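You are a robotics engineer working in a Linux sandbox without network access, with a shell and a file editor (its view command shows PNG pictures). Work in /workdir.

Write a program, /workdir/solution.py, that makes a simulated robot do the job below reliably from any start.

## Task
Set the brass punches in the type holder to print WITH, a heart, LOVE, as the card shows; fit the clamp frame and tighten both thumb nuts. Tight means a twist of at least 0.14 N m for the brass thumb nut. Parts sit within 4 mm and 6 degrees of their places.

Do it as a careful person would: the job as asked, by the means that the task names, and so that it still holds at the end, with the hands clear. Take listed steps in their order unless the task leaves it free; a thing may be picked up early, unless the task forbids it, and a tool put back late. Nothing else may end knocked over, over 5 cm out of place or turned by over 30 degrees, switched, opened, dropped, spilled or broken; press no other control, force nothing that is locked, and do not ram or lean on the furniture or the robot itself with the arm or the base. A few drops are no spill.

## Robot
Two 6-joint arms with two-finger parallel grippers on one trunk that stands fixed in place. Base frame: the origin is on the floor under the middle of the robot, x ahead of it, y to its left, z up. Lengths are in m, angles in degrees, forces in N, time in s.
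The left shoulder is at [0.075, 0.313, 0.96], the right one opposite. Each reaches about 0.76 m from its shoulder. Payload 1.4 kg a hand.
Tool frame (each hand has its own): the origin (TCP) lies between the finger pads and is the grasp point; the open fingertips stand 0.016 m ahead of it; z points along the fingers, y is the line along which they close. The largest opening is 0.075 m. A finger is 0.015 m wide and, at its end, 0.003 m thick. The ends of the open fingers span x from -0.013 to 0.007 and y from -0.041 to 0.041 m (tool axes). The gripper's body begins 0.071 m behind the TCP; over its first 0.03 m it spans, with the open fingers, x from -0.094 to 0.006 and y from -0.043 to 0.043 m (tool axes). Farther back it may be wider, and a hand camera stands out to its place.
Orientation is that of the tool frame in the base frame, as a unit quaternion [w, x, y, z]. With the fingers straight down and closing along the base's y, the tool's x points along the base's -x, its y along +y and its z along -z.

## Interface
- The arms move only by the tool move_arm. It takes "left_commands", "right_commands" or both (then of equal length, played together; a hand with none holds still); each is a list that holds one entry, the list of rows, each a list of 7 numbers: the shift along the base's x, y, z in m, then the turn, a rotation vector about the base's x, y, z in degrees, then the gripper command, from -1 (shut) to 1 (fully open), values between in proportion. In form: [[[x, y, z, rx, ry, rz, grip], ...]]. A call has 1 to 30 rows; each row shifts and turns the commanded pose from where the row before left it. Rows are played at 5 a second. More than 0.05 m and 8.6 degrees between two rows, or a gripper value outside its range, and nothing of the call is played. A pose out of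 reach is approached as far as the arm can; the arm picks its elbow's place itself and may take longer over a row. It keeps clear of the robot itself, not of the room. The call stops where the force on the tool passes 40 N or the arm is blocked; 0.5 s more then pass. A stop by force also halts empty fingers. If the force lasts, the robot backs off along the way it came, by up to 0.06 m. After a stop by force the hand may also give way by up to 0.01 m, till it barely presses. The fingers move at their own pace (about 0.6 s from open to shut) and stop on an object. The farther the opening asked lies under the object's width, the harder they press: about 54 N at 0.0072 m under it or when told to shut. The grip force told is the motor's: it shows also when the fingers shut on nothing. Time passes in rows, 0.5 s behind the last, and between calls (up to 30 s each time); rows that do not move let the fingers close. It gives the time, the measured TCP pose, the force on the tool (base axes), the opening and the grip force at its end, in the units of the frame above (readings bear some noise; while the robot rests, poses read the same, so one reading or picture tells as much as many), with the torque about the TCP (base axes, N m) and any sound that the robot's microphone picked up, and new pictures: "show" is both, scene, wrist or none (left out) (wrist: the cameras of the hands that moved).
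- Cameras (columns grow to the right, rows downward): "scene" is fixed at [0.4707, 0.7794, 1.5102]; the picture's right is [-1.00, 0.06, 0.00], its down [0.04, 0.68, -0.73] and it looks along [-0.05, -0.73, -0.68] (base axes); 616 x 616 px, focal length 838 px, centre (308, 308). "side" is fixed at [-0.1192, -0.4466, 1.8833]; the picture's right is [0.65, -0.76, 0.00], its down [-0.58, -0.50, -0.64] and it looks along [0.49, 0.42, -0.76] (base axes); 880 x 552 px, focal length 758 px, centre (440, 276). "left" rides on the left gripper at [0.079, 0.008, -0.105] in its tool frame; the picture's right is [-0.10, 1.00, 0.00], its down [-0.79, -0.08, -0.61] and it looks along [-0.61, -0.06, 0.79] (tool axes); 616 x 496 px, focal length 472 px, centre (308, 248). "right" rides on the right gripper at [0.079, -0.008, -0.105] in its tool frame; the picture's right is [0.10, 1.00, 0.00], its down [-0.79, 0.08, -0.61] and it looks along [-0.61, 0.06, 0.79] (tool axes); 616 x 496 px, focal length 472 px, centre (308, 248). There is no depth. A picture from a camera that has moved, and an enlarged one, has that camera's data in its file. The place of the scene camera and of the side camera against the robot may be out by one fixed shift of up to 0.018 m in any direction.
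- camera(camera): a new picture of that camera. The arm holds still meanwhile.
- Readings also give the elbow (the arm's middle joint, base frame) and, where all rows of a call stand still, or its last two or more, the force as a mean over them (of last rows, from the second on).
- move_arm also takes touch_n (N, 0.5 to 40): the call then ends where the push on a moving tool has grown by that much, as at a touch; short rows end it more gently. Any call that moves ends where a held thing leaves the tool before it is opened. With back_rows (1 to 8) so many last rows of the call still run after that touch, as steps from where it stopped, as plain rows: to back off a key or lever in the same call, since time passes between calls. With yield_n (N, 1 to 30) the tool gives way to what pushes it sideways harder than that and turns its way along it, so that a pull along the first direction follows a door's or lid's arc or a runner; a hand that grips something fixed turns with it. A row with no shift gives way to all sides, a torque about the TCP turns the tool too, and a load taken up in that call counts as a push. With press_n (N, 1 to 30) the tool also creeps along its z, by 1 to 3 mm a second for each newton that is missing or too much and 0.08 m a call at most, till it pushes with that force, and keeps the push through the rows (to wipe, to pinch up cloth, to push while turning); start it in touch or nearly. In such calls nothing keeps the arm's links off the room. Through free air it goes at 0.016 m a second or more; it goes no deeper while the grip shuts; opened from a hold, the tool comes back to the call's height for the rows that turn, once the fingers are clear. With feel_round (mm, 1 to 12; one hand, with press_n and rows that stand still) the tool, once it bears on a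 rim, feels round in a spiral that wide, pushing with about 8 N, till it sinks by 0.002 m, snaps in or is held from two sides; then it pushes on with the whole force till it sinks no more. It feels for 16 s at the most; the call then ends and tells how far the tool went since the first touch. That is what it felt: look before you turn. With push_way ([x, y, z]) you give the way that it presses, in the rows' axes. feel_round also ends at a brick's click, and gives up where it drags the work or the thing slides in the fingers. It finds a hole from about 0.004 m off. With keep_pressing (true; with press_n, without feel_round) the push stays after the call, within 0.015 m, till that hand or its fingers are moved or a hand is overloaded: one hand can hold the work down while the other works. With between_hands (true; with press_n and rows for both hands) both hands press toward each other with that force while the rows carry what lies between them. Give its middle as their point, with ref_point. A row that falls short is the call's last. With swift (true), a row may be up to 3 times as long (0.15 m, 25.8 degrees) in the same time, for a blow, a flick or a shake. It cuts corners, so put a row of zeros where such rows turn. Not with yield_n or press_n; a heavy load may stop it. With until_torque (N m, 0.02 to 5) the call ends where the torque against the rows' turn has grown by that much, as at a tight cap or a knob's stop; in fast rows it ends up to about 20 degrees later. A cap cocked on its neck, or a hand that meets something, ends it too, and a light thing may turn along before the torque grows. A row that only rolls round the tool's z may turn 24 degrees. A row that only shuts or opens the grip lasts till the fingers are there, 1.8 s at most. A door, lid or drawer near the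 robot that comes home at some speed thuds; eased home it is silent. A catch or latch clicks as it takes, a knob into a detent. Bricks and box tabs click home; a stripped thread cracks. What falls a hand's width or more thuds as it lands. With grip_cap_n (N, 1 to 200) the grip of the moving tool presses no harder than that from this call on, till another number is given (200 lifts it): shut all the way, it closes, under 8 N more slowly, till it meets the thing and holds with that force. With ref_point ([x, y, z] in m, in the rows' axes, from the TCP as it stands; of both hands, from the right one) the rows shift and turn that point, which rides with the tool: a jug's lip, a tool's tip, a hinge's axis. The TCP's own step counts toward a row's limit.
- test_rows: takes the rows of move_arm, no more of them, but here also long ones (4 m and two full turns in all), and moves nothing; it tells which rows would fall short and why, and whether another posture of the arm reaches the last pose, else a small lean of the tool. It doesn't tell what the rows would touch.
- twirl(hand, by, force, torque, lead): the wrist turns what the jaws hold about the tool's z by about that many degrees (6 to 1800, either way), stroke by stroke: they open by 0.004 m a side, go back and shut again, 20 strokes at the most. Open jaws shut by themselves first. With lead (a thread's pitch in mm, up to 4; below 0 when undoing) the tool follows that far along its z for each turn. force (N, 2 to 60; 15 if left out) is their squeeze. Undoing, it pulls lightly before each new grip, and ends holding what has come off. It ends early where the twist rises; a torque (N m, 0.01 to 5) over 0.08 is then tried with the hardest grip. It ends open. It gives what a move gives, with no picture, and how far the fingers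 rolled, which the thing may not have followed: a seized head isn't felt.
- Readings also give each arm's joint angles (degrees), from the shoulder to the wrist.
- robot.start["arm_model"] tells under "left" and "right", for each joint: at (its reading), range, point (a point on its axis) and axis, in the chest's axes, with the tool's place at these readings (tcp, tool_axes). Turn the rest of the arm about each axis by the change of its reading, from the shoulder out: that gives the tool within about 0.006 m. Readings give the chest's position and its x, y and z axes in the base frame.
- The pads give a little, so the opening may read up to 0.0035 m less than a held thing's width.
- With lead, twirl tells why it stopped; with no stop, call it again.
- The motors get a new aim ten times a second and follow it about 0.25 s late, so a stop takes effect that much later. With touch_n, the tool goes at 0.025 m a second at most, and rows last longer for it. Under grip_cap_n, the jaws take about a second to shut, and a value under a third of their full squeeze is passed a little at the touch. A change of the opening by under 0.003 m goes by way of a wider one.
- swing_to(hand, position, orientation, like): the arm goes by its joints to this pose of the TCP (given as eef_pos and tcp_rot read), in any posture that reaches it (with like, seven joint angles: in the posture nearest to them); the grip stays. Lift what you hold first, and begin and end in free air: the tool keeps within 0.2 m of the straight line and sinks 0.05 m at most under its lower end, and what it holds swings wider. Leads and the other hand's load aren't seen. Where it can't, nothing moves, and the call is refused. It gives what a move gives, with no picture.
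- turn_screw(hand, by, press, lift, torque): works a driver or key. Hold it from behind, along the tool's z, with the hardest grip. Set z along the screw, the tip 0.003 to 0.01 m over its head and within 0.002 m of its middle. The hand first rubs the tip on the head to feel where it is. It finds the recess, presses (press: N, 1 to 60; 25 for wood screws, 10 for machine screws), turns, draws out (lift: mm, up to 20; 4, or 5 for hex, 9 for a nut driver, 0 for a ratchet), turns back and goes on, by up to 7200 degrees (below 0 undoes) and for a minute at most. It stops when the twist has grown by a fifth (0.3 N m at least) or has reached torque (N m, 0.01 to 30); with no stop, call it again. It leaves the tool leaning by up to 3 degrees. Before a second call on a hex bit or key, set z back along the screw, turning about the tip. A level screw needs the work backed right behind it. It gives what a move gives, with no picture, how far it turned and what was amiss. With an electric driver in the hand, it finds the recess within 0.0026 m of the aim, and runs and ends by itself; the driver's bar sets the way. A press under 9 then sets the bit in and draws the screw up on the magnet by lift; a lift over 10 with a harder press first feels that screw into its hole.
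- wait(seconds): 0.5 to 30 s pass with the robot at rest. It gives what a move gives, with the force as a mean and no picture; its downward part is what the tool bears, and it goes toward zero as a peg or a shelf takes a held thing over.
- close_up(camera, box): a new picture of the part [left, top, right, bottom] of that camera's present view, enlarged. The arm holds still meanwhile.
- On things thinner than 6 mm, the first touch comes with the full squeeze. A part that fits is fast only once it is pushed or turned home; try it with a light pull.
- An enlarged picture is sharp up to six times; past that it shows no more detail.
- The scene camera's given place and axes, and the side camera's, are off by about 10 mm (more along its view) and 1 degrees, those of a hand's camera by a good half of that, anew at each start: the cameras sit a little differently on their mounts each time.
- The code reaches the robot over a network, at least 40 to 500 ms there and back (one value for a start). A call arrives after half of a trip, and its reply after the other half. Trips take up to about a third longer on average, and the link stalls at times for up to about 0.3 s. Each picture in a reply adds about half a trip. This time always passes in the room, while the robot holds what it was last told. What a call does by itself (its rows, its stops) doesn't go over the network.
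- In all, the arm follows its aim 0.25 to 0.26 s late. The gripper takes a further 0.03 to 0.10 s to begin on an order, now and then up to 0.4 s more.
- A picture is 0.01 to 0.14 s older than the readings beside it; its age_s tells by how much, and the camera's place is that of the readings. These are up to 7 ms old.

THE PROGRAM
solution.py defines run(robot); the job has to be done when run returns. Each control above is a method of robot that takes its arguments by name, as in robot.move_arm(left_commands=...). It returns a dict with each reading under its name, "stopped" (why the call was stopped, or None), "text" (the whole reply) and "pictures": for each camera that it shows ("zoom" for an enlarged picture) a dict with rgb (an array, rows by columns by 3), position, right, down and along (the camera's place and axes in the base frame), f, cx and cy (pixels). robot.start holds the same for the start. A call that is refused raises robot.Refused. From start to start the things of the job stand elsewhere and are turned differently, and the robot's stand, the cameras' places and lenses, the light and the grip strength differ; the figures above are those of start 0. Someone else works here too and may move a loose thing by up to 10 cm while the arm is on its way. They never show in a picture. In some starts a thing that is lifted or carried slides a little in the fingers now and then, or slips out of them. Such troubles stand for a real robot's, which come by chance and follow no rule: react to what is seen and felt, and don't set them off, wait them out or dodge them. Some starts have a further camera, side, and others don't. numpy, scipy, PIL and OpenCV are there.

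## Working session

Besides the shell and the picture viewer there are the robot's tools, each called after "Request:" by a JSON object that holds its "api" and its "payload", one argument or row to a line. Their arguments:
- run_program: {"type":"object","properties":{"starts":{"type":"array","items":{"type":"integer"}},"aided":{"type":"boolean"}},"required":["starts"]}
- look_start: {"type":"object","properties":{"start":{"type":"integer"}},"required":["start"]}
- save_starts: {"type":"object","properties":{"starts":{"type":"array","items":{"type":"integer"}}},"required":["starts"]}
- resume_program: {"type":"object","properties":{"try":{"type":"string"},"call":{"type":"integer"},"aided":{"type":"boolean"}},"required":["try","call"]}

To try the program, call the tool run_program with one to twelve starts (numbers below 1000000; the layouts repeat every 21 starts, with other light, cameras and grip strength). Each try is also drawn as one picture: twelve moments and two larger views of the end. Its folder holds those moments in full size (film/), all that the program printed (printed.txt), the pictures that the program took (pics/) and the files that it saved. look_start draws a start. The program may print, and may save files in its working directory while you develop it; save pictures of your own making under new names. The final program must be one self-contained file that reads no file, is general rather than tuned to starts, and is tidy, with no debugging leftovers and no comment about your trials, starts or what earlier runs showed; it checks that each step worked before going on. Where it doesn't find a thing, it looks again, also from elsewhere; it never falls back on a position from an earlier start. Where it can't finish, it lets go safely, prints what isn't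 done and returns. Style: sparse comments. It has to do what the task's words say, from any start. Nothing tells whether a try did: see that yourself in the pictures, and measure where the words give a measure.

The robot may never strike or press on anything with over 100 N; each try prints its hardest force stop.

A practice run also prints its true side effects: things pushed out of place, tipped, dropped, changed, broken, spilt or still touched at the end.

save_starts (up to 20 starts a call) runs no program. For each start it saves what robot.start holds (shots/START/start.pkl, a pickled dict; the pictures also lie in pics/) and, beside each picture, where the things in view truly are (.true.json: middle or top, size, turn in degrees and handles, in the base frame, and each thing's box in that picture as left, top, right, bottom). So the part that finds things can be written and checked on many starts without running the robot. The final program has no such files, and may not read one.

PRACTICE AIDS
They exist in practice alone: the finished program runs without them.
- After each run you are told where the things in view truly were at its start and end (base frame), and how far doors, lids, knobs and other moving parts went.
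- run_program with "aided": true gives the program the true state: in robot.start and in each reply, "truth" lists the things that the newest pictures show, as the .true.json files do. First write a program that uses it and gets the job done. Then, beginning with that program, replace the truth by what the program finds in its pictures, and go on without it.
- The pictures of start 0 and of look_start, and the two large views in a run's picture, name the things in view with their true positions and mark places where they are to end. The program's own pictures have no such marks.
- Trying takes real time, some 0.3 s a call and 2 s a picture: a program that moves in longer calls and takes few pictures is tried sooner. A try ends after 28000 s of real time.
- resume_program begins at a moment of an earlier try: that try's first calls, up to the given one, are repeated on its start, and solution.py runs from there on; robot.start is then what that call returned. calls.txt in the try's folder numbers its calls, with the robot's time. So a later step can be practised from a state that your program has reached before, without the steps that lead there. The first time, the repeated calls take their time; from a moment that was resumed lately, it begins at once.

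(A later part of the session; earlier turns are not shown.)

```bash
cd /workdir && cat src/a_geom.py src/b_shapes.py
```

```text
"""Sets the punches of WITH (heart) LOVE in the type holder, fits the clamp frame and tightens both nuts."""
import collections
import functools

import cv2
import numpy as np
from scipy.spatial import ConvexHull
from scipy.spatial.transform import Rotation

A = np.array
norm = np.linalg.norm
X, Y, Z = np.eye(3)
MM = 1e-3
TABLE = 0.76


# ---------------------------------------------------------------- poses

def unit(v):
    return v / (norm(v, axis=-1, keepdims=True) + 1e-12)


def rot(v):
    return Rotation.from_rotvec(np.array(v, float), degrees=True).as_matrix()


def rotvec(R):
    return Rotation.from_matrix(R[..., :3, :3]).as_rotvec(degrees=True)


def pose(p=(0, 0, 0), R=np.eye(3)):
    p, R = np.asarray(p, float), np.asarray(R, float)
    T = np.zeros(np.broadcast_shapes(p.shape[:-1], R.shape[:-2]) + (4, 4))
    T[..., :3, :3], T[..., :3, 3], T[..., 3, 3] = R, p, 1
    return T


def turn(axis, angle):
    return pose(R=rot(np.multiply.outer(angle, axis)))


def shift(x=0.0, y=0.0, z=0.0):
    return pose([x, y, z])


def flat(x, y, yaw=0.0, z=TABLE):
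    return shift(x, y, z) @ turn(Z, yaw)


def place(T):
    return T[..., :3, 3]


def apply(T, P):
    return P @ np.swapaxes(T[..., :3, :3], -1, -2) + (T[..., None, :3, 3] if T.ndim > 2 else T[:3, 3])


def about(p, T):
    return pose(p) @ T @ pose(-p)


def heading(v):
    return np.degrees(np.arctan2(v[..., 1], v[..., 0]))


def tilt(T):
    return np.degrees(np.arccos(np.clip(T[..., 2, 2], -1, 1)))


def nudged(T, twist):
    return pose(place(T) + twist[:3], rot(np.degrees(twist[3:])) @ T[:3, :3])


def between(T0, T1):
    return np.r_[place(T1) - place(T0), np.radians(rotvec(T1[:3, :3] @ T0[:3, :3].T))]


def grid(*axes):
    return np.stack(np.meshgrid(*axes, indexing="ij"), -1).reshape(-1, len(axes))


inv = np.linalg.inv


# ---------------------------------------------------------------- arm kinematics

SHOULDER = {"left": A([0.06, 0.3, 0.96]), "right": A([0.06, -0.3, 0.96])}
UPPER_ARM, FOREARM, WRIST, HAND, HAND_OFFSET, ELBOW_BEND = 0.264, 0.2522, 0.0737, 0.1666, 0.044, 13.76
JOINT_LOW = A([-120, -60, ELBOW_BEND + 8, -88, -88, -118])
JOINT_HIGH = A([120, 118, 170, 88, 88, 118])
DOWN = turn(Y, 180)


def joints(side, T):
    x, z = T[..., :3, 0], T[..., :3, 2]
    w = place(T) - HAND * z - HAND_OFFSET * x - SHOULDER[side]
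    out = unit(w * [1, 1, 0])
    pitch = np.arctan2((z * out).sum(-1), z[..., 2]) % (2 * np.pi)
    r, h = (w * out).sum(-1) - 0.02 - WRIST * np.sin(pitch), w[..., 2] - WRIST * np.cos(pitch)
    elbow = np.arccos(np.clip((r * r + h * h - UPPER_ARM ** 2 - FOREARM ** 2) / (2 * UPPER_ARM * FOREARM), -1, 1))
    lift = np.arctan2(r, h) - np.arctan2(FOREARM * np.sin(elbow), UPPER_ARM + FOREARM * np.cos(elbow))
    elbow = elbow + np.radians(ELBOW_BEND)
    x0 = out * np.cos(pitch)[..., None] - Z * np.sin(pitch)[..., None]
    swing = np.arcsin(np.clip((z * np.cross(Z, out)).sum(-1), -1, 1))
    roll = np.arctan2((np.cross(x0, x) * z).sum(-1), (x0 * x).sum(-1))
    return np.degrees(np.stack([np.radians(heading(w)), lift, elbow, pitch - lift - elbow, swing, roll], -1))


def reach(side, T):
    """Degrees left to the nearest joint limit; below zero the pose is out of reach."""
    q = joints(side, T)
    return np.minimum(q - JOINT_LOW, JOINT_HIGH - q).min(-1)


def chain(side, q):
    """Points on the six joint axes, those axes, and the tool's pose."""
    out, across = rot(q[0] * Z)[:, :2].T
    way = lambda a: rot(a * across)[:, 2]
    pitch = q[1:4].sum()
    links = [SHOULDER[side], 0.02 * out, UPPER_ARM * way(q[1]), FOREARM * way(q[1] + q[2] - ELBOW_BEND),
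             WRIST * way(pitch), 0 * Z]
    points = np.cumsum(links, 0)
    z = rot(-q[4] * way(pitch + 90)) @ way(pitch)
    x = rot(q[5] * z) @ way(pitch + 90)
    tool = pose(points[-1] + HAND * z + HAND_OFFSET * x, np.c_[x, np.cross(z, x), z])
    return points, A([Z, across, across, across, -way(pitch + 90), z]), tool


def tool_at(p, yaw=0.0, lean=0.0):
    return pose(p) @ turn(Z, yaw) @ turn(Y, -lean) @ DOWN


# ---------------------------------------------------------------- shapes (given in mm)

def path(points):
    points = np.asarray(points, float)
    return np.stack([points[:-1], points[1:]], 1)


def loop(points):
    return path(np.r_[points, points[:1]])


def rim(a, b, z):
    return loop([(-a, -b, z), (a, -b, z), (a, b, z), (-a, b, z)])


def slab(a, b, low, high):
    return grid([-a, a], [-b, b], [low, high])


def uprights(a, b, low, high):
    return slab(a, b, low, high).reshape(4, 2, 3)


def block(a, b, low, high):
    return np.r_[rim(a, b, low), rim(a, b, high), uprights(a, b, low, high)]


def circle(x, radius, z, count=16):
    angles = np.arange(count) * 2 * np.pi / count
    return np.c_[x + radius * np.cos(angles), radius * np.sin(angles), np.full(count, z)]


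def drum(x, radius, low, high):
    return np.r_[circle(x, radius, low, 10), circle(x, radius, high, 10)]


def dotted(lines, step):
    """Points along the lines, each with the piece of line that it stands for."""
    counts = np.maximum(1, (norm(lines[:, 1] - lines[:, 0], axis=1) / step).round().astype(int))
    pieces = np.repeat((lines[:, 1] - lines[:, 0]) / counts[:, None], counts, 0)
    along = np.concatenate([np.arange(n) + 0.5 for n in counts])
    return (np.repeat(lines[:, 0], counts, 0) + along[:, None] * pieces) * MM, pieces * MM


class Shape:
    """Convex solids and their looks: edges, drums (x, radius, low, high), and patches that have or lack a colour."""

    def __init__(self, solids, lines=(), step=1.0, drums=(), colour=None, patches=None, glyph=None, rough=0.05,
                 trust=0.3):
        self.solids = [np.asarray(s, float) * MM for s in solids]
        self.corners = np.concatenate(self.solids)
        self.middle = (self.corners.min(0) + self.corners.max(0)) / 2
        self.radius = norm(self.corners - self.middle, axis=1).max()
        self.grain, self.trust = min(self.radius / 3, 0.012), trust
        faces = [np.unique(ConvexHull(s).equations.round(6), axis=0) for s in self.solids]
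        self.hull = ConvexHull(self.corners).equations
        self.planes = A([np.resize(f, (max(map(len, faces)), 4)) for f in faces])
        self.drums, self.colour, self.glyph, self.rough = drums, colour, glyph, rough * MM
        self.patches = [(np.asarray(p) * MM, sign) for p, sign in patches or [(s, 1) for s in solids]]
        if len(lines):
            self.dots = dotted(np.concatenate(lines), step)
        if glyph:
            self.glyph_dots = dotted(np.concatenate([loop(np.c_[g, np.full(len(g), 24)]) for g in glyph]), step)

    def distance(self, P):
        return (P @ self.planes[..., :3].reshape(-1, 3).T + self.planes[..., 3].ravel()).reshape(
            P.shape[:-1] + self.planes.shape[:2]).max(-1).min(-1)

    def hides(self, P, eye, margin=-1e-4):
        at_point = self.planes[..., :3] @ P.T + self.planes[..., 3:] - margin
        slope = (self.planes[..., :3] @ eye + self.planes[..., 3] - margin)[..., None] - at_point
        cross = -at_point / np.where(abs(slope) < 1e-9, 1e-9, slope)
        enter, leave = np.where(slope < 0, cross, 0).max(1), np.where(slope < 0, 1, cross).min(1)
        return (enter < leave).any(0)

    def faces(self, eye):
        return self.glyph is not None and unit(eye - 0.024 * Z)[2] > 0.3

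    def coat(self, eye, pixels, size):
        image = np.zeros(size, np.float32)
        for points, sign in self.patches + ([(self.solids[1][1::2], 0)] if self.faces(eye) else []):
            hull = cv2.convexHull((np.clip(pixels(points), -2e3, 2e3) * 8).astype(np.int32))
            cv2.fillConvexPoly(image, hull, sign, shift=3)
        return image

    def edges(self, eye, letter=True):
        """Edge points in sight of the eye, their pieces, and whether the pale side is known to be on their left."""
        parts = [self.dots]
        for x, radius, low, high in self.drums:
            angles = np.radians(heading(eye - x * MM * X) + np.linspace(-90, 90, 9))
            foot = np.c_[x + radius * np.cos(angles), radius * np.sin(angles), np.full(9, low)]
            parts.append(dotted(path(np.r_[foot[:1] + (high - low) * Z, foot, foot[-1:] + (high - low) * Z]), 1.0))
        plain = sum(len(p) for p, _ in parts)
        if letter and self.faces(eye):
            parts.append(self.glyph_dots)
        P, pieces = map(np.concatenate, zip(*parts))
        seen = ~self.hides(P, eye)
        return P[seen], pieces[seen], (np.arange(len(P)) >= plain)[seen]


def outline_of(text, mirrored=False):
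    points = A(text.split(), float).reshape(-1, 2) / 10
    return np.r_[points, (points * [-1, 1])[points[:, 0] > 0][::-1]] if mirrored else points


def punch(width, outer, *holes):
    a = width / 2
    glyph = [g if (cv2.contourArea(np.float32(g), True) > 0) == (g is outer) else g[::-1] for g in (outer, *holes)]
    shoulder = path([(-a, 9, 6), (-a, 13, 6), (a, 13, 6), (a, 9, 6), (-a, 9, 6)])
    return Shape([slab(a, 13, 0, 6), slab(a, 9, 0, 22)],
                 [rim(a, 13, 0), uprights(a, 13, 0, 6), shoulder, shoulder * [1, -1, 1], uprights(a, 9, 6, 22),
                  rim(a, 9, 22)], colour="brass", glyph=glyph)


PUNCHES = {
    "W": punch(21.5, outline_of("0 44 11 44 40 -31 66 57 59 57 59 71 104 71 104 57 90 57 52 -71 29 -71 0 6", True)),
    "I": punch(9, outline_of("32 71 32 57 12 57 12 -57 32 -57 32 -71", True)),
    "T": punch(14, outline_of("61 71 61 32 45 32 45 49 12 49 12 -57 30 -57 30 -71", True)),
    "H": punch(16.5, outline_of("39 11 39 57 28 57 28 71 74 71 74 57 63 57 63 -57 74 -57 74 -71 28 -71 28 -57 "
                                "39 -57 39 -11", True)),
    "heart": punch(15.8, outline_of("0 40 12 53 33 60 52 53 63 39 66 24 58 2 13 -41 0 -60", True)),
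    "L": punch(12, outline_of("54 71 54 57 44 57 44 -57 54 -57 54 -71 -51 -71 -51 -32 -35 -32 -35 -49 19 -49 "
                              "19 57 8 57 8 71")),
    "O": punch(17.5, circle(0, 1, 0, 24)[:, :2] * [7.5, 7.2], circle(0, 1, 0, 24)[:, :2] * [4.9, 5.1]),
    "V": punch(15, outline_of("0 -34 31 57 26 57 26 71 71 71 71 57 57 57 12 -71", True)),
    "E": punch(13, outline_of("24 -11 -30 -11 -30 11 24 11 24 49 -40 49 -40 32 -56 32 -56 71 59 71 59 57 48 57 "
                              "48 -57 59 -57 59 -71 -56 -71 -56 -32 -40 -32 -40 -49 24 -49")),
    "F": punch(11.3, outline_of("13 -11 -21 -11 -21 11 13 11 13 49 -32 49 -32 32 -48 32 -48 71 48 71 48 57 37 57 "
                                "37 -57 48 -57 48 -71 2 -71 2 -57 13 -57")),
    "A": punch(18, outline_of("10 71 72 -57 87 -57 87 -71 44 -71 44 -57 47 -57 36 -35", True),
               outline_of("0 43 26 -13", True)),
    "N": punch(19.5, outline_of("-90 71 -44 71 -44 57 -56 57 -56 -41 52 71 77 71 77 -57 90 -57 90 -71 44 -71 44 -57 "
                                "56 -57 56 41 -52 -71 -77 -71 -77 57 -90 57")),
}
ROW = ["W", "I", "T", "H", "heart", "L", "O", "V", "E"]
STUD, POCKET_END, POCKET_FLOOR, HOLDER_TOP, STUD_TOP = 100.2, 68.5, 8.8, 14.2, 29.0


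def walls(a, b, inner_a, inner_b, low, high):
    return [grid(x, y, [low, high]) for s in (-1, 1)
            for x, y in (([-a, a], [s * inner_b, s * b]), ([s * inner_a, s * a], [-b, b]))]


def on_card(a, low, high, side=-1):
    return A([(x, side * 42.5 * (1 - t) + 8.2 * t, 109 * t) for x, t in ((-a, low), (a, low), (a, high), (-a, high))])


HOLDER = Shape([slab(113, 24, 0, POCKET_FLOOR), *walls(113, 24, POCKET_END, 13.5, 0, HOLDER_TOP),
                *[drum(x, 3, 0, STUD_TOP) for x in (-STUD, STUD)]],
               [block(113, 24, 0, HOLDER_TOP), block(POCKET_END, 13.5, POCKET_FLOOR, HOLDER_TOP),
                *[loop(circle(x, 1.9, STUD_TOP, 10)) for x in (-STUD, STUD)]],
               1.5, [(x, 3, HOLDER_TOP, STUD_TOP - 1.4) for x in (-STUD, STUD)],
               "steel", [(slab(123, 36, 0, HOLDER_TOP), -1), (slab(113, 24, 0, HOLDER_TOP), 1)], trust=0.03)
FRAME = Shape(walls(113, 22, 70.5, 10.2, 0, 4),
              [block(113, 22, 0, 4), block(70.5, 10.2, 0, 4), *[loop(circle(x, 3.7, 4)) for x in (-STUD, STUD)]], 1.5,
              colour="wood", patches=[(slab(113, 22, 4, 4), -1), (slab(70, 10, 4, 4), 1)], trust=0.03)
REST = Shape([slab(90, 24, 0, 3.5), *[slab(7, 24, 0, 12) + x * X for x in (-74, 74)]])
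NUT = Shape([drum(0, 10.9, 0, 11)], [loop(circle(0, 10.9, 11, 32)), loop(circle(0, 3.1, 11))], 1.0,
            [(0, 10.9, 0, 11)], "brass", rough=0.25, trust=0.15)
BOARD = Shape([slab(82, 90, 0, 11)], [block(82, 90, 0, 11)], 3.0,
              colour="wood", patches=[(slab(97, 105, 0, 11), -1), (slab(82, 90, 0, 11), 1)])
CARD = Shape([np.r_[on_card(75, 0, 1), on_card(75, 0, 1, 1)]],
             [loop(on_card(*band)) for band in ((75, 0, 1), (68, 0.125, 0.347), (68, 0.382, 0.526), (41, 0.19, 0.278))], 2.0,
             colour="plain", patches=[(on_card(75, 0, 1), 1), (on_card(68, 0.125, 0.347), 0),
                                      (on_card(68, 0.382, 0.526), -1), (on_card(41, 0.19, 0.278), -1)],
             rough=0.5, trust=0.01)
FINGER = [(16, -4.5, 2.9), (-12, -31, 7.9), (-49, -76, 25), (-64, -90, 25)]


@functools.lru_cache(None)
def gripper(opening):
    """The hand at an opening in mm; its edges are the outline of the fingertips."""
    half, solids, lines, skin = opening / 2, [], [], []
    for side in (A([1, 1, 1]), A([1, -1, 1])):
        cuts = A([grid([x, 6], [half, half + thick], [z]) for z, x, thick in FINGER]) * side
        solids += [np.r_[a, b] for a, b in zip(cuts, cuts[1:])]
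        lines += [path(A(p) * side) for p in ([(6, half + 7.7, -11), (6, half + 2.9, 15.3)],
                                              [(5.5, half, 16), (-4.5, half, 16), (-21, half, -2.3)])]
        for a, b, count, step in zip(cuts, cuts[1:], (8, 4, 2), (4.0, 10.0, 16.0)):
            skin += [dotted(loop(c[[0, 1, 3, 2]]), step)[0] for c in np.linspace(a, b, count)]
        skin.append(cuts[0] * MM)
    body, camera = grid([-94, 8], [-43, 43], [-61, -170]), grid([62, 96], [-24, 24], [-87, -125])
    skin += [MM * grid(*np.linspace(box[0], box[-1], 5).T) for box in (body, camera)]
    shape = Shape(solids + [np.maximum(body, -100)], lines, 0.7)
    shape.skin = np.concatenate(skin)
    return shape


def width_of(shape):
    return np.ptp(shape.corners[:, 0])
```

```bash
cd /workdir && cat src/c_view.py src/d_map.py
```

```text
# ---------------------------------------------------------------- pictures

def sample(image, uv, border=cv2.BORDER_REPLICATE):
    uv = uv.astype(np.float32)
    return cv2.remap(image, uv[..., 0], uv[..., 1], cv2.INTER_LINEAR, borderMode=border)


def blur(image, sigma):
    return cv2.GaussianBlur(image, (0, 0), sigma)


def ramp(value, low, high):
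    return np.clip((value - low) / (high - low), 0, 1)


def table_white(rgb):
    pixels = rgb[::3, ::3].reshape(-1, 3).astype(np.float32)
    pale = pixels[np.ptp(pixels, axis=1) <= np.maximum(0.35 * pixels.max(1), np.ptp(pixels, axis=1).min())]
    return np.median(pale[pale.sum(1) >= np.percentile(pale.sum(1), 85)], 0) + 1


def camera_of(picture):
    u, _, vt = np.linalg.svd(np.c_[picture["right"], picture["down"], picture["along"]])
    return pose(picture["position"], u @ vt)


class Thing:
    def __init__(self, shape, T, floor=TABLE):
        self.shape, self.T, self.floor, self.named, self.moves = shape, T, floor, False, 0

    @property
    def middle(self):
        return apply(self.T, self.shape.middle)

    def distance(self, P):
        return self.shape.distance(apply(inv(self.T), P))


class Lens:
    """A camera's pose and optics, and the known things that may stand in its way."""

    def __init__(self, picture):
        self.camera, self.hand, self.things = camera_of(picture), None, []
        self.f, self.centre = picture["f"], A([picture["cx"], picture["cy"]]) - 0.5
        self.size = A(np.shape(picture["rgb"])[1::-1])

    @property
    def eye(self):
        return place(self.camera)

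    def project(self, P):
        d = (P - self.eye) @ self.camera[:3, :3]
        return self.centre + self.f * d[..., :2] / np.maximum(d[..., 2:], 1e-3)

    def on_plane(self, uv, z):
        ray = np.concatenate([(uv - self.centre) / self.f, np.ones(uv.shape[:-1] + (1,))], -1) @ self.camera[:3, :3].T
        return self.eye + ray * (z - self.eye[2]) / np.minimum(ray[..., 2:], -1e-3)

    def scale(self, p):
        return self.f / norm(p - self.eye, axis=-1)

    def inside(self, P, border=3):
        uv = self.project(P)
        return ((uv > border) & (uv < self.size - 1 - border)).all(-1)

    def shows(self, P, but=None):
        seen = self.inside(P)
        for thing in self.things + [self.hand] * bool(self.hand):
            gap = norm(np.cross(unit(P - self.eye), thing.middle - self.eye), axis=-1).min(initial=1)
            if thing is not but and gap < thing.shape.radius:
                back = inv(thing.T)
                margin = 8e-4 if thing is self.hand else -3e-4
                seen &= ~thing.shape.hides(apply(back, P), apply(back, self.eye), margin)
        return seen

    def share(self, thing):
        return self.shows(apply(thing.T, thing.shape.edges(apply(inv(thing.T), self.eye))[0]), thing).mean()


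class View(Lens):
    def __init__(self, picture, white):
        super().__init__(picture)
        smooth = blur(np.asarray(picture["rgb"], np.float32), 0.7)
        self.lab = cv2.cvtColor(smooth / 255, cv2.COLOR_RGB2Lab)
        r, g, b = np.moveaxis(smooth / np.float32(white) + 0.02, 2, 0)
        strength, hue = 1 - b / r, (g - b) / np.maximum(r - b, 0.02)
        self.light = (r + g) / 2
        self.brass = np.maximum(ramp(strength, 0.36, 0.5) * ramp(hue, 0.52, 0.6),
                                ramp(strength, 0.74, 0.82) * ramp(hue, 0.38, 0.46))
        self.wood = ramp((1.8 * r - 3 * g + 1.2 * b) / r, 0.1, 0.2) * ramp(strength, 0.12, 0.2)
        self.plain = ramp(abs(strength), 0.25, 0.18) * ramp(self.light, 0.5, 0.62)
        self.steel = ramp(strength, 0.2, 0.12) * ramp(self.light, 0.7, 0.55)
        self.mask = np.ones_like(self.light)

    def outline(self, things, margin=0):
        image = np.zeros_like(self.light)
        for corners in (apply(thing.T, solid) for thing in things for solid in thing.shape.solids):
            cv2.fillConvexPoly(image, cv2.convexHull(np.int32(np.clip(self.project(corners), -9e3, 9e3))), 1)
        return cv2.dilate(image, np.ones((2 * margin + 1,) * 2))

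    def brass_spots(self, known=()):
        """Places where brass shows that none of the known things accounts for, the largest first."""
        rest = self.brass * self.mask * (1 - self.outline(known, int(0.003 * self.f / (self.eye[2] - TABLE))))
        found = cv2.morphologyEx((rest > 0.6).astype(np.uint8), cv2.MORPH_OPEN, np.ones((2, 2)))
        _, _, stats, middles = cv2.connectedComponentsWithStats(found)
        spots = self.on_plane(middles[1:], TABLE + 0.012)
        areas = stats[1:, 4] / self.scale(spots) ** 2
        near = (abs(spots[:, 0] - 0.5) < 0.32) & (abs(spots[:, 1]) < 0.65)
        return [spots[k] for k in np.argsort(-areas) if near[k] and 50e-6 < areas[k] < 4000e-6]


def search(view, guesses, centre, radius, cell):
    """Slides each (shape, pose) over the level plane round the centre; gives (score, shape, pose), best first."""
    half = int(1.5 * max(shape.radius for shape, _ in guesses) / cell) + 2
    free = int(radius / cell)
    steps = np.arange(-half - free, half + free + 1) * cell
    uv = view.project(centre + np.dstack([*np.meshgrid(steps, steps), np.zeros((len(steps),) * 2)]))
    softness = max(0.3, 0.5 * cell * view.scale(centre))
    lab = blur(sample(blur(view.lab, softness), uv), 0.6)
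    gx, gy = np.gradient(lab, axis=1), np.gradient(lab, axis=0)
    field = np.dstack([(gx * gx - gy * gy).sum(2), (2 * gx * gy).sum(2)]) / ((gx * gx + gy * gy).sum(2)[..., None] + 5)
    valid = sample(view.mask, uv, cv2.BORDER_CONSTANT)[..., None]
    tint = sample(blur(getattr(view, guesses[0][0].colour), softness), uv) - 0.5
    image = np.float32(np.dstack([blur(field * valid, 0.7), tint]) * valid)
    cells = lambda P: (view.on_plane(view.project(P), centre[2]) - centre)[:, :2] / cell + half
    results = []
    for shape, T in guesses:
        eye = apply(inv(T), view.eye)
        P, pieces, _ = shape.edges(eye, letter=False)
        at = cells(apply(T, P))
        d = cells(apply(T, P + pieces)) - at
        template = np.zeros((2 * half + 1,) * 2 + (3,), np.float32)
        u, v = np.clip(at.round().astype(int), 0, 2 * half).T
        across = np.c_[d[:, 1] ** 2 - d[:, 0] ** 2, -2 * d[:, 0] * d[:, 1], 0 * u]
        np.add.at(template, (v, u), across / (norm(d, axis=1)[:, None] + 1e-9))
        template[..., 2] = shape.coat(eye, lambda P: cells(apply(T, P)), template.shape[:2]) * cell / shape.grain
        match = cv2.matchTemplate(image, template, cv2.TM_CCORR)
        _, score, _, (u, v) = cv2.minMaxLoc(match)
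        results.append((score * cell, shape, shift((u - free) * cell, (v - free) * cell) @ T))
    return sorted(results, key=lambda r: -r[0])


def nearest_edges(view, uv, across, pale_left, reach):
    """For each point, the offset in pixels to the likeliest edge across it, and how clear that edge is."""
    steps = np.arange(-reach - 2, reach + 3)
    along = across[:, ::-1] * [-1, 1]
    profile = sum(sample(view.lab, uv[:, None] + steps[:, None] * across[:, None] + k * along[:, None])
                  for k in (-1.5, 0, 1.5)) / 3
    change = (profile[:, 2:] - profile[:, :-2]) / 2
    size = norm(change, axis=2) * ~(pale_left[:, None] & (change[..., 0] < 0))
    before, peak, after = size[:, :-2], size[:, 1:-1], size[:, 2:]
    merit = (peak >= before) * (peak > after) * peak / (peak + 2.5) * np.exp(-(steps[2:-2] / (0.85 * reach)) ** 2)
    best = np.arange(len(uv)), merit.argmax(1)
    a, b, c = before[best], peak[best], after[best]
    offset = steps[2:-2][best[1]] + np.clip(0.5 * (a - c) / np.minimum(a - 2 * b + c, -1e-6), -0.5, 0.5)
    return offset, (merit[best] > 0) * b * b / (b * b + 1.5 ** 2)


FREE = np.repeat([0.05, 0.6], 3)


class Fit(Thing):
    """A shape fitted to the edges in a view, with the measures of how well it fits."""

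    def __init__(self, view, shape, T, reach=0.002, but=None, letter=True, freedom=FREE):
        super().__init__(shape, T)
        self.support = self.length = self.share = self.tint = self.letter = self.score = 0.0
        scale = view.scale(self.middle)
        first = max(4.0, reach * scale)
        prior, trust = 1 / np.square(freedom), shape.trust / (0.7 + 900 / scale) ** 2
        for pixels in np.geomspace(first, 3, 3 + int(np.log2(first))).round().astype(int):
            P, pieces, pale_left = shape.edges(apply(inv(self.T), view.eye), letter)
            seen = view.shows(apply(self.T, P), but)
            if seen.sum() < 15:
                return
            P, pieces, pale_left = P[seen], pieces[seen], pale_left[seen]
            uv = view.project(apply(self.T, P))
            d = view.project(apply(self.T, P + pieces)) - uv
            across = unit(d[:, ::-1] * [1, -1])
            offset, clear = nearest_edges(view, uv, across, pale_left, pixels)
            aim = uv + offset[:, None] * across
            for _ in range(3):
                points = apply(self.T, P)
                miss = ((aim - view.project(points)) * across).sum(1)
                c = (points - view.eye) @ view.camera[:3, :3]
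                pull = np.c_[across, -(across * c[:, :2]).sum(1) / c[:, 2]] * view.f / c[:, 2:] @ view.camera[:3, :3].T
                J = np.c_[pull, np.cross(points - place(self.T), pull)]
                weight = trust * clear / (1 + (miss / max(0.7, 0.2 * pixels)) ** 2) ** 2
                normal = J.T @ (J * weight[:, None])
                force = J.T @ (weight * miss) + prior * between(self.T, T)
                self.T = nudged(self.T, np.linalg.solve(normal + np.diag(prior + trust * np.repeat([1e4, 30], 3)), force))
        self.covariance = inv(normal + np.diag([1e2] * 3 + [4] * 3))
        hit, lengths = clear * (abs(miss) < 1 + shape.rough * scale), norm(d, axis=1) / scale
        self.length, self.share = hit @ lengths, seen.mean()
        self.support = self.length / lengths.sum()
        self.score = (hit - 0.35) @ lengths
        if shape.colour:
            self.weigh_colour(view, but, letter)

    def weigh_colour(self, view, but, letter):
        eye = apply(inv(self.T), view.eye)
        if letter and self.shape.faces(eye):
            self.letter = read_letter(view, self, but)[0]
        coat = self.shape.coat(eye, lambda P: view.project(apply(self.T, P)), view.mask.shape) * view.mask
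        agreement = coat * (getattr(view, self.shape.colour) - 0.5)
        self.tint = 0.5 + min([agreement[part].mean() for part in (coat > 0, coat < 0) if part.any()], default=-0.5)
        self.score += agreement.sum() / view.scale(self.middle) ** 2 / self.shape.grain + 0.15 * self.letter ** 3


def read_letter(view, thing, but=None, slack=(0, 0)):
    """Correlation of a punch's face, as seen, with its letter, and the pose within the slack that gives it."""
    cell, shape = 3e-4, thing.shape
    half = A([width_of(shape) / 2 / cell - 1, 0.0082 / cell]).astype(int)
    face = lambda a, b: np.dstack(np.meshgrid(np.arange(-a, a + 1) * cell, np.arange(-b, b + 1) * cell, 0.024))
    seen = np.float32(sample(view.light, view.project(apply(thing.T, face(*half + slack)))))
    P = face(*half)
    letter = np.zeros(P.shape[:2], np.float32)
    cv2.fillPoly(letter, [np.int32(16 * (g * MM / cell + half)) for g in shape.glyph], 1, shift=4)
    sight = P - apply(inv(thing.T), view.eye)
    use = (abs((P - sight * 0.002 / sight[..., 2:])[..., :2]) < (half + [0, 2]) * cell).all(-1) | (letter > 0)
    use &= view.shows(apply(thing.T, P.reshape(-1, 3)), but).reshape(use.shape)
    if use.mean() < 0.4:
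        return 0.0, thing.T
    letter = blur(letter, max(1.0, 1 / (cell * view.scale(thing.middle))))
    match = cv2.matchTemplate(seen, letter, cv2.TM_CCOEFF_NORMED, mask=np.float32(use))
    _, best, _, at = cv2.minMaxLoc(np.nan_to_num(match, posinf=0))
    return best, thing.T @ shift(*(A(at) - slack) * cell)


def resting(shape, R, at):
    """The shape, so turned, with its lowest corner on the table and its middle over a place."""
    return pose([*(at - R @ shape.middle)[:2], TABLE - (shape.corners @ R.T)[:, 2].min()], R)


def punch_guesses(at, tilts, turns):
    return [(PUNCHES[k], resting(PUNCHES[k], rot(yaw * Z) @ rot(t), at))
            for k in "ILTHNW" for t in tilts for yaw in range(0, turns, 10)]


def best_of(fits):
    return max(fits, key=lambda f: f.score)


def polished(view, fit, but=None):
    if fit.letter < 0.7 or fit.support > 0.8:
        return fit
    rocked = [fit.T @ shift(z=0.024) @ turn(axis, 9) @ shift(z=-0.024) for axis in (X, -X, Y, -Y)]
    return best_of([fit] + [Fit(view, fit.shape, T, but=but) for T in rocked])


def name_punch(view, fit):
    """Tries the letters, and so the widths, on a fitted punch."""
    if fit.shape.faces(apply(inv(fit.T), view.eye)):
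        options = [(*read_letter(view, Thing(shape, fit.T @ turn(Z, flip)), slack=(14, 5)), shape)
                   for shape in PUNCHES.values() for flip in (0, 180)]
    else:
        options = [(-abs(width_of(shape) - width_of(fit.shape)), fit.T, shape) for shape in PUNCHES.values()]
    options.sort(key=lambda o: -o[0])
    return polished(view, best_of(Fit(view, shape, T, 0.0012) for _, T, shape in options[:5]))


def believable(fit):
    return (fit.letter > 0.85 and fit.support > 0.45) or (fit.support > 0.62 and fit.tint > 0.7 and fit.share > 0.6)


def recognise(view, at, radius=0.02):
    """The nut or punch that shows best near a place."""
    best = Fit(view, *search(view, [(NUT, resting(NUT, np.eye(3), at))], at, radius, MM)[0][1:])
    stages = (([0 * X], 180), ([90 * Y, 104 * X, 32 * X, 32 * Y], 360),
              ([23 * (X + Y), 23 * (X - Y), 60 * X, 60 * Y], 360))
    for tilts, turns in stages:
        if believable(best) and best.support > 0.62 and (best.shape is NUT or best.letter > 0.88 or tilt(best.T) > 75):
            break
        found = search(view, punch_guesses(at, tilts, turns), at, radius, MM)[:14]
        fits = sorted((Fit(view, shape, T, letter=False) for _, shape, T in found), key=lambda f: -f.score)
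        best = best_of([best] + [name_punch(view, fit) for fit in fits[:2]])
    return best


def refit(view, shape, poses, radius, but, freedom):
    """The best fit of a shape within a radius of some poses that share a place."""
    cell = np.clip(radius / 40, MM, 3 * MM)
    found = search(view, [(shape, T) for T in poses], apply(poses[0], shape.middle), radius, cell)
    starts = [pose(view.eye + (place(T) - view.eye) * k, T[:3, :3]) for _, _, T in found[:2 + 2 * (radius > 0.05)]
              for k in ((0.97, 1, 1.03) if freedom[2] > 0.007 and shape.radius > 0.05 else (1,))]
    return best_of(Fit(view, shape, T, 2 * cell, but, freedom=freedom) for T in starts + poses[:1])


def find_fingers(view, opening):
    """Fits the dark fingertips in a view whose camera is given in the tool's frame."""
    shape = gripper(opening)
    P, pieces = shape.dots
    across = unit(np.cross(P - view.eye, pieces)) * np.sign(P[:, 1:2]) * 0.0012
    offsets = grid(*[np.arange(-0.0165, 0.017, 0.0015)] * 3)
    shade = blur(np.sqrt(view.light), 1.5)
    outside, inside = (sample(shade, view.project(offsets[:, None] + (P + k * across)[::2])) for k in (1, -1))
    best = offsets[(outside - inside).mean(1).argmax()]
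    return Fit(view, shape, pose(best), freedom=np.repeat([0.05, 0.008], 3))


# ---------------------------------------------------------------- where the hands and the things truly are

def gravity(points, axes, tool):
    """Rough torque of the arm's own weight on each joint."""
    middles = np.r_[(points[:4] + points[1:5]) / 2, [points[4], points[4] + 0.09 * tool[:3, 2]]]
    weights = A([0, 12, 10, 4, 4, 6.0])
    return A([np.cross(weights[j:] @ (middles[j:] - points[j]), -Z) @ axes[j] for j in range(6)])


class Map:
    """A Kalman filter over the poses of the things and the errors of the arms and of the scene camera.

    An arm has six joint offsets, six sags, six plays, a shift of its tool and a turn of its camera."""
    FIRST = {"left": 0, "right": 24, "scene": 48}
    PLAY = np.radians(0.15)

    def __init__(self):
        arm = np.repeat([0.023, 0.003, self.PLAY, 0.001, 0.008], [6, 6, 6, 3, 3])
        self.P = np.diag(np.r_[arm, arm, np.repeat([0.015, 0.017], 3)] ** 2)
        self.errors, self.things = np.zeros(54), []

    def of(self, camera):
        return self.errors[self.FIRST[camera]:][:24]

    def slot(self, thing):
        return 54 + 6 * self.things.index(thing) + np.arange(6)

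    def tool(self, side, read):
        e, q = self.of(side), joints(side, read)
        points, axes, nominal = chain(side, q)
        bent = chain(side, q + np.degrees(e[:6] + e[6:12] * gravity(points, axes, nominal) + e[12:18]))[2]
        return bent @ inv(nominal) @ read @ shift(*e[18:21])

    def reading_for(self, side, T):
        read = T
        for _ in range(3):
            read = read @ inv(self.tool(side, read)) @ T
        return read

    def moved(self, side, travel):
        keep, k = np.exp(-0.02 - travel / 12), self.FIRST[side] + 12 + np.arange(6)
        self.errors[k] *= keep
        self.P[k] *= keep
        self.P[:, k] *= keep
        self.P[k, k] += (1 - keep ** 2) * self.PLAY ** 2

    def gradient(self, view, thing, known=True):
        """How the errors would show in the thing's pose, as the view gives it."""
        H, p, first = np.zeros((6, len(self.P))), place(thing.T), self.FIRST[view.name]
        screws = lambda points, axes: np.c_[np.cross(axes, p - points), axes].T
        if view.name == "scene":
            H[:, first:first + 6] = np.c_[np.eye(6, 3), screws(view.eye, np.eye(3))]
        else:
            points, axes, tool = chain(view.name, joints(view.name, view.hand.T))
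            S = screws(points, axes)
            H[:, first:first + 24] = np.c_[S, S * gravity(points, axes, tool), S, np.eye(6, 3) @ tool[:3, :3],
                                           screws(place(tool), tool[:3, :3].T)]
        if known:
            H[:, self.slot(thing)] = -np.eye(6)
        return H

    def freedom(self, view, T):
        """How far a thing that lies level may seem off its pose in a view."""
        H = self.gradient(view, Thing(None, T), known=False)
        return np.sqrt(np.diag(H @ self.P @ H.T)) + [0.05, 0.05, 0.0007, 0.005, 0.005, 0.2]

    def doubt(self, view, thing):
        H = self.gradient(view, thing)[:3]
        return np.sqrt(np.trace(H @ self.P @ H.T))

    def update(self, H, miss, noise, gate=np.inf):
        S = H @ self.P @ H.T + noise
        if miss @ np.linalg.solve(S, miss) > gate:
            return False
        K = np.linalg.solve(S, H @ self.P).T
        step, keep = K @ miss, np.eye(len(self.P)) - K @ H
        self.P = keep @ self.P @ keep.T + K @ noise @ K.T
        self.errors += step[:54]
        for thing, twist in zip(self.things, step[54:].reshape(-1, 6)):
            thing.T = nudged(thing.T, twist)
        return True

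    def remove(self, thing):
        if thing in self.things:
            self.P = np.delete(np.delete(self.P, self.slot(thing), 0), self.slot(thing), 1)
            self.things.remove(thing)

    def put(self, thing, T, spread=0.003):
        self.remove(thing)
        thing.T = T
        self.things.append(thing)
        self.P = np.pad(self.P, (0, 6))
        self.loosen(thing, np.repeat([spread, 20 * spread], 3))

    def loosen(self, thing, spread):
        self.P[self.slot(thing), self.slot(thing)] += np.square(spread)

    def observe(self, view, thing, fit):
        if not (thing in self.things and self.update(self.gradient(view, thing), between(fit.T, thing.T),
                                                     fit.covariance, 25)):
            self.put(thing, fit.T, 0.05)
            self.update(self.gradient(view, thing), np.zeros(6), fit.covariance)

    def settle(self, thing, floor, gate=14):
        """Uses that the thing lies on one of its faces at that height, if so it seems."""
        faces = thing.shape.hull
        face = faces[(faces[:, :3] @ thing.T[2, :3]).argmin()]
        down = thing.T[:3, :3] @ face[:3]
        H = np.zeros((3, len(self.P)))
        H[:, self.slot(thing)[2:5]] = np.eye(3)
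        miss = np.r_[floor - face[3] - thing.T[2, 3], np.cross(down, -Z)[:2]]
        return self.update(H, miss, np.diag([3e-4, 4e-3, 4e-3]) ** 2, gate)
```

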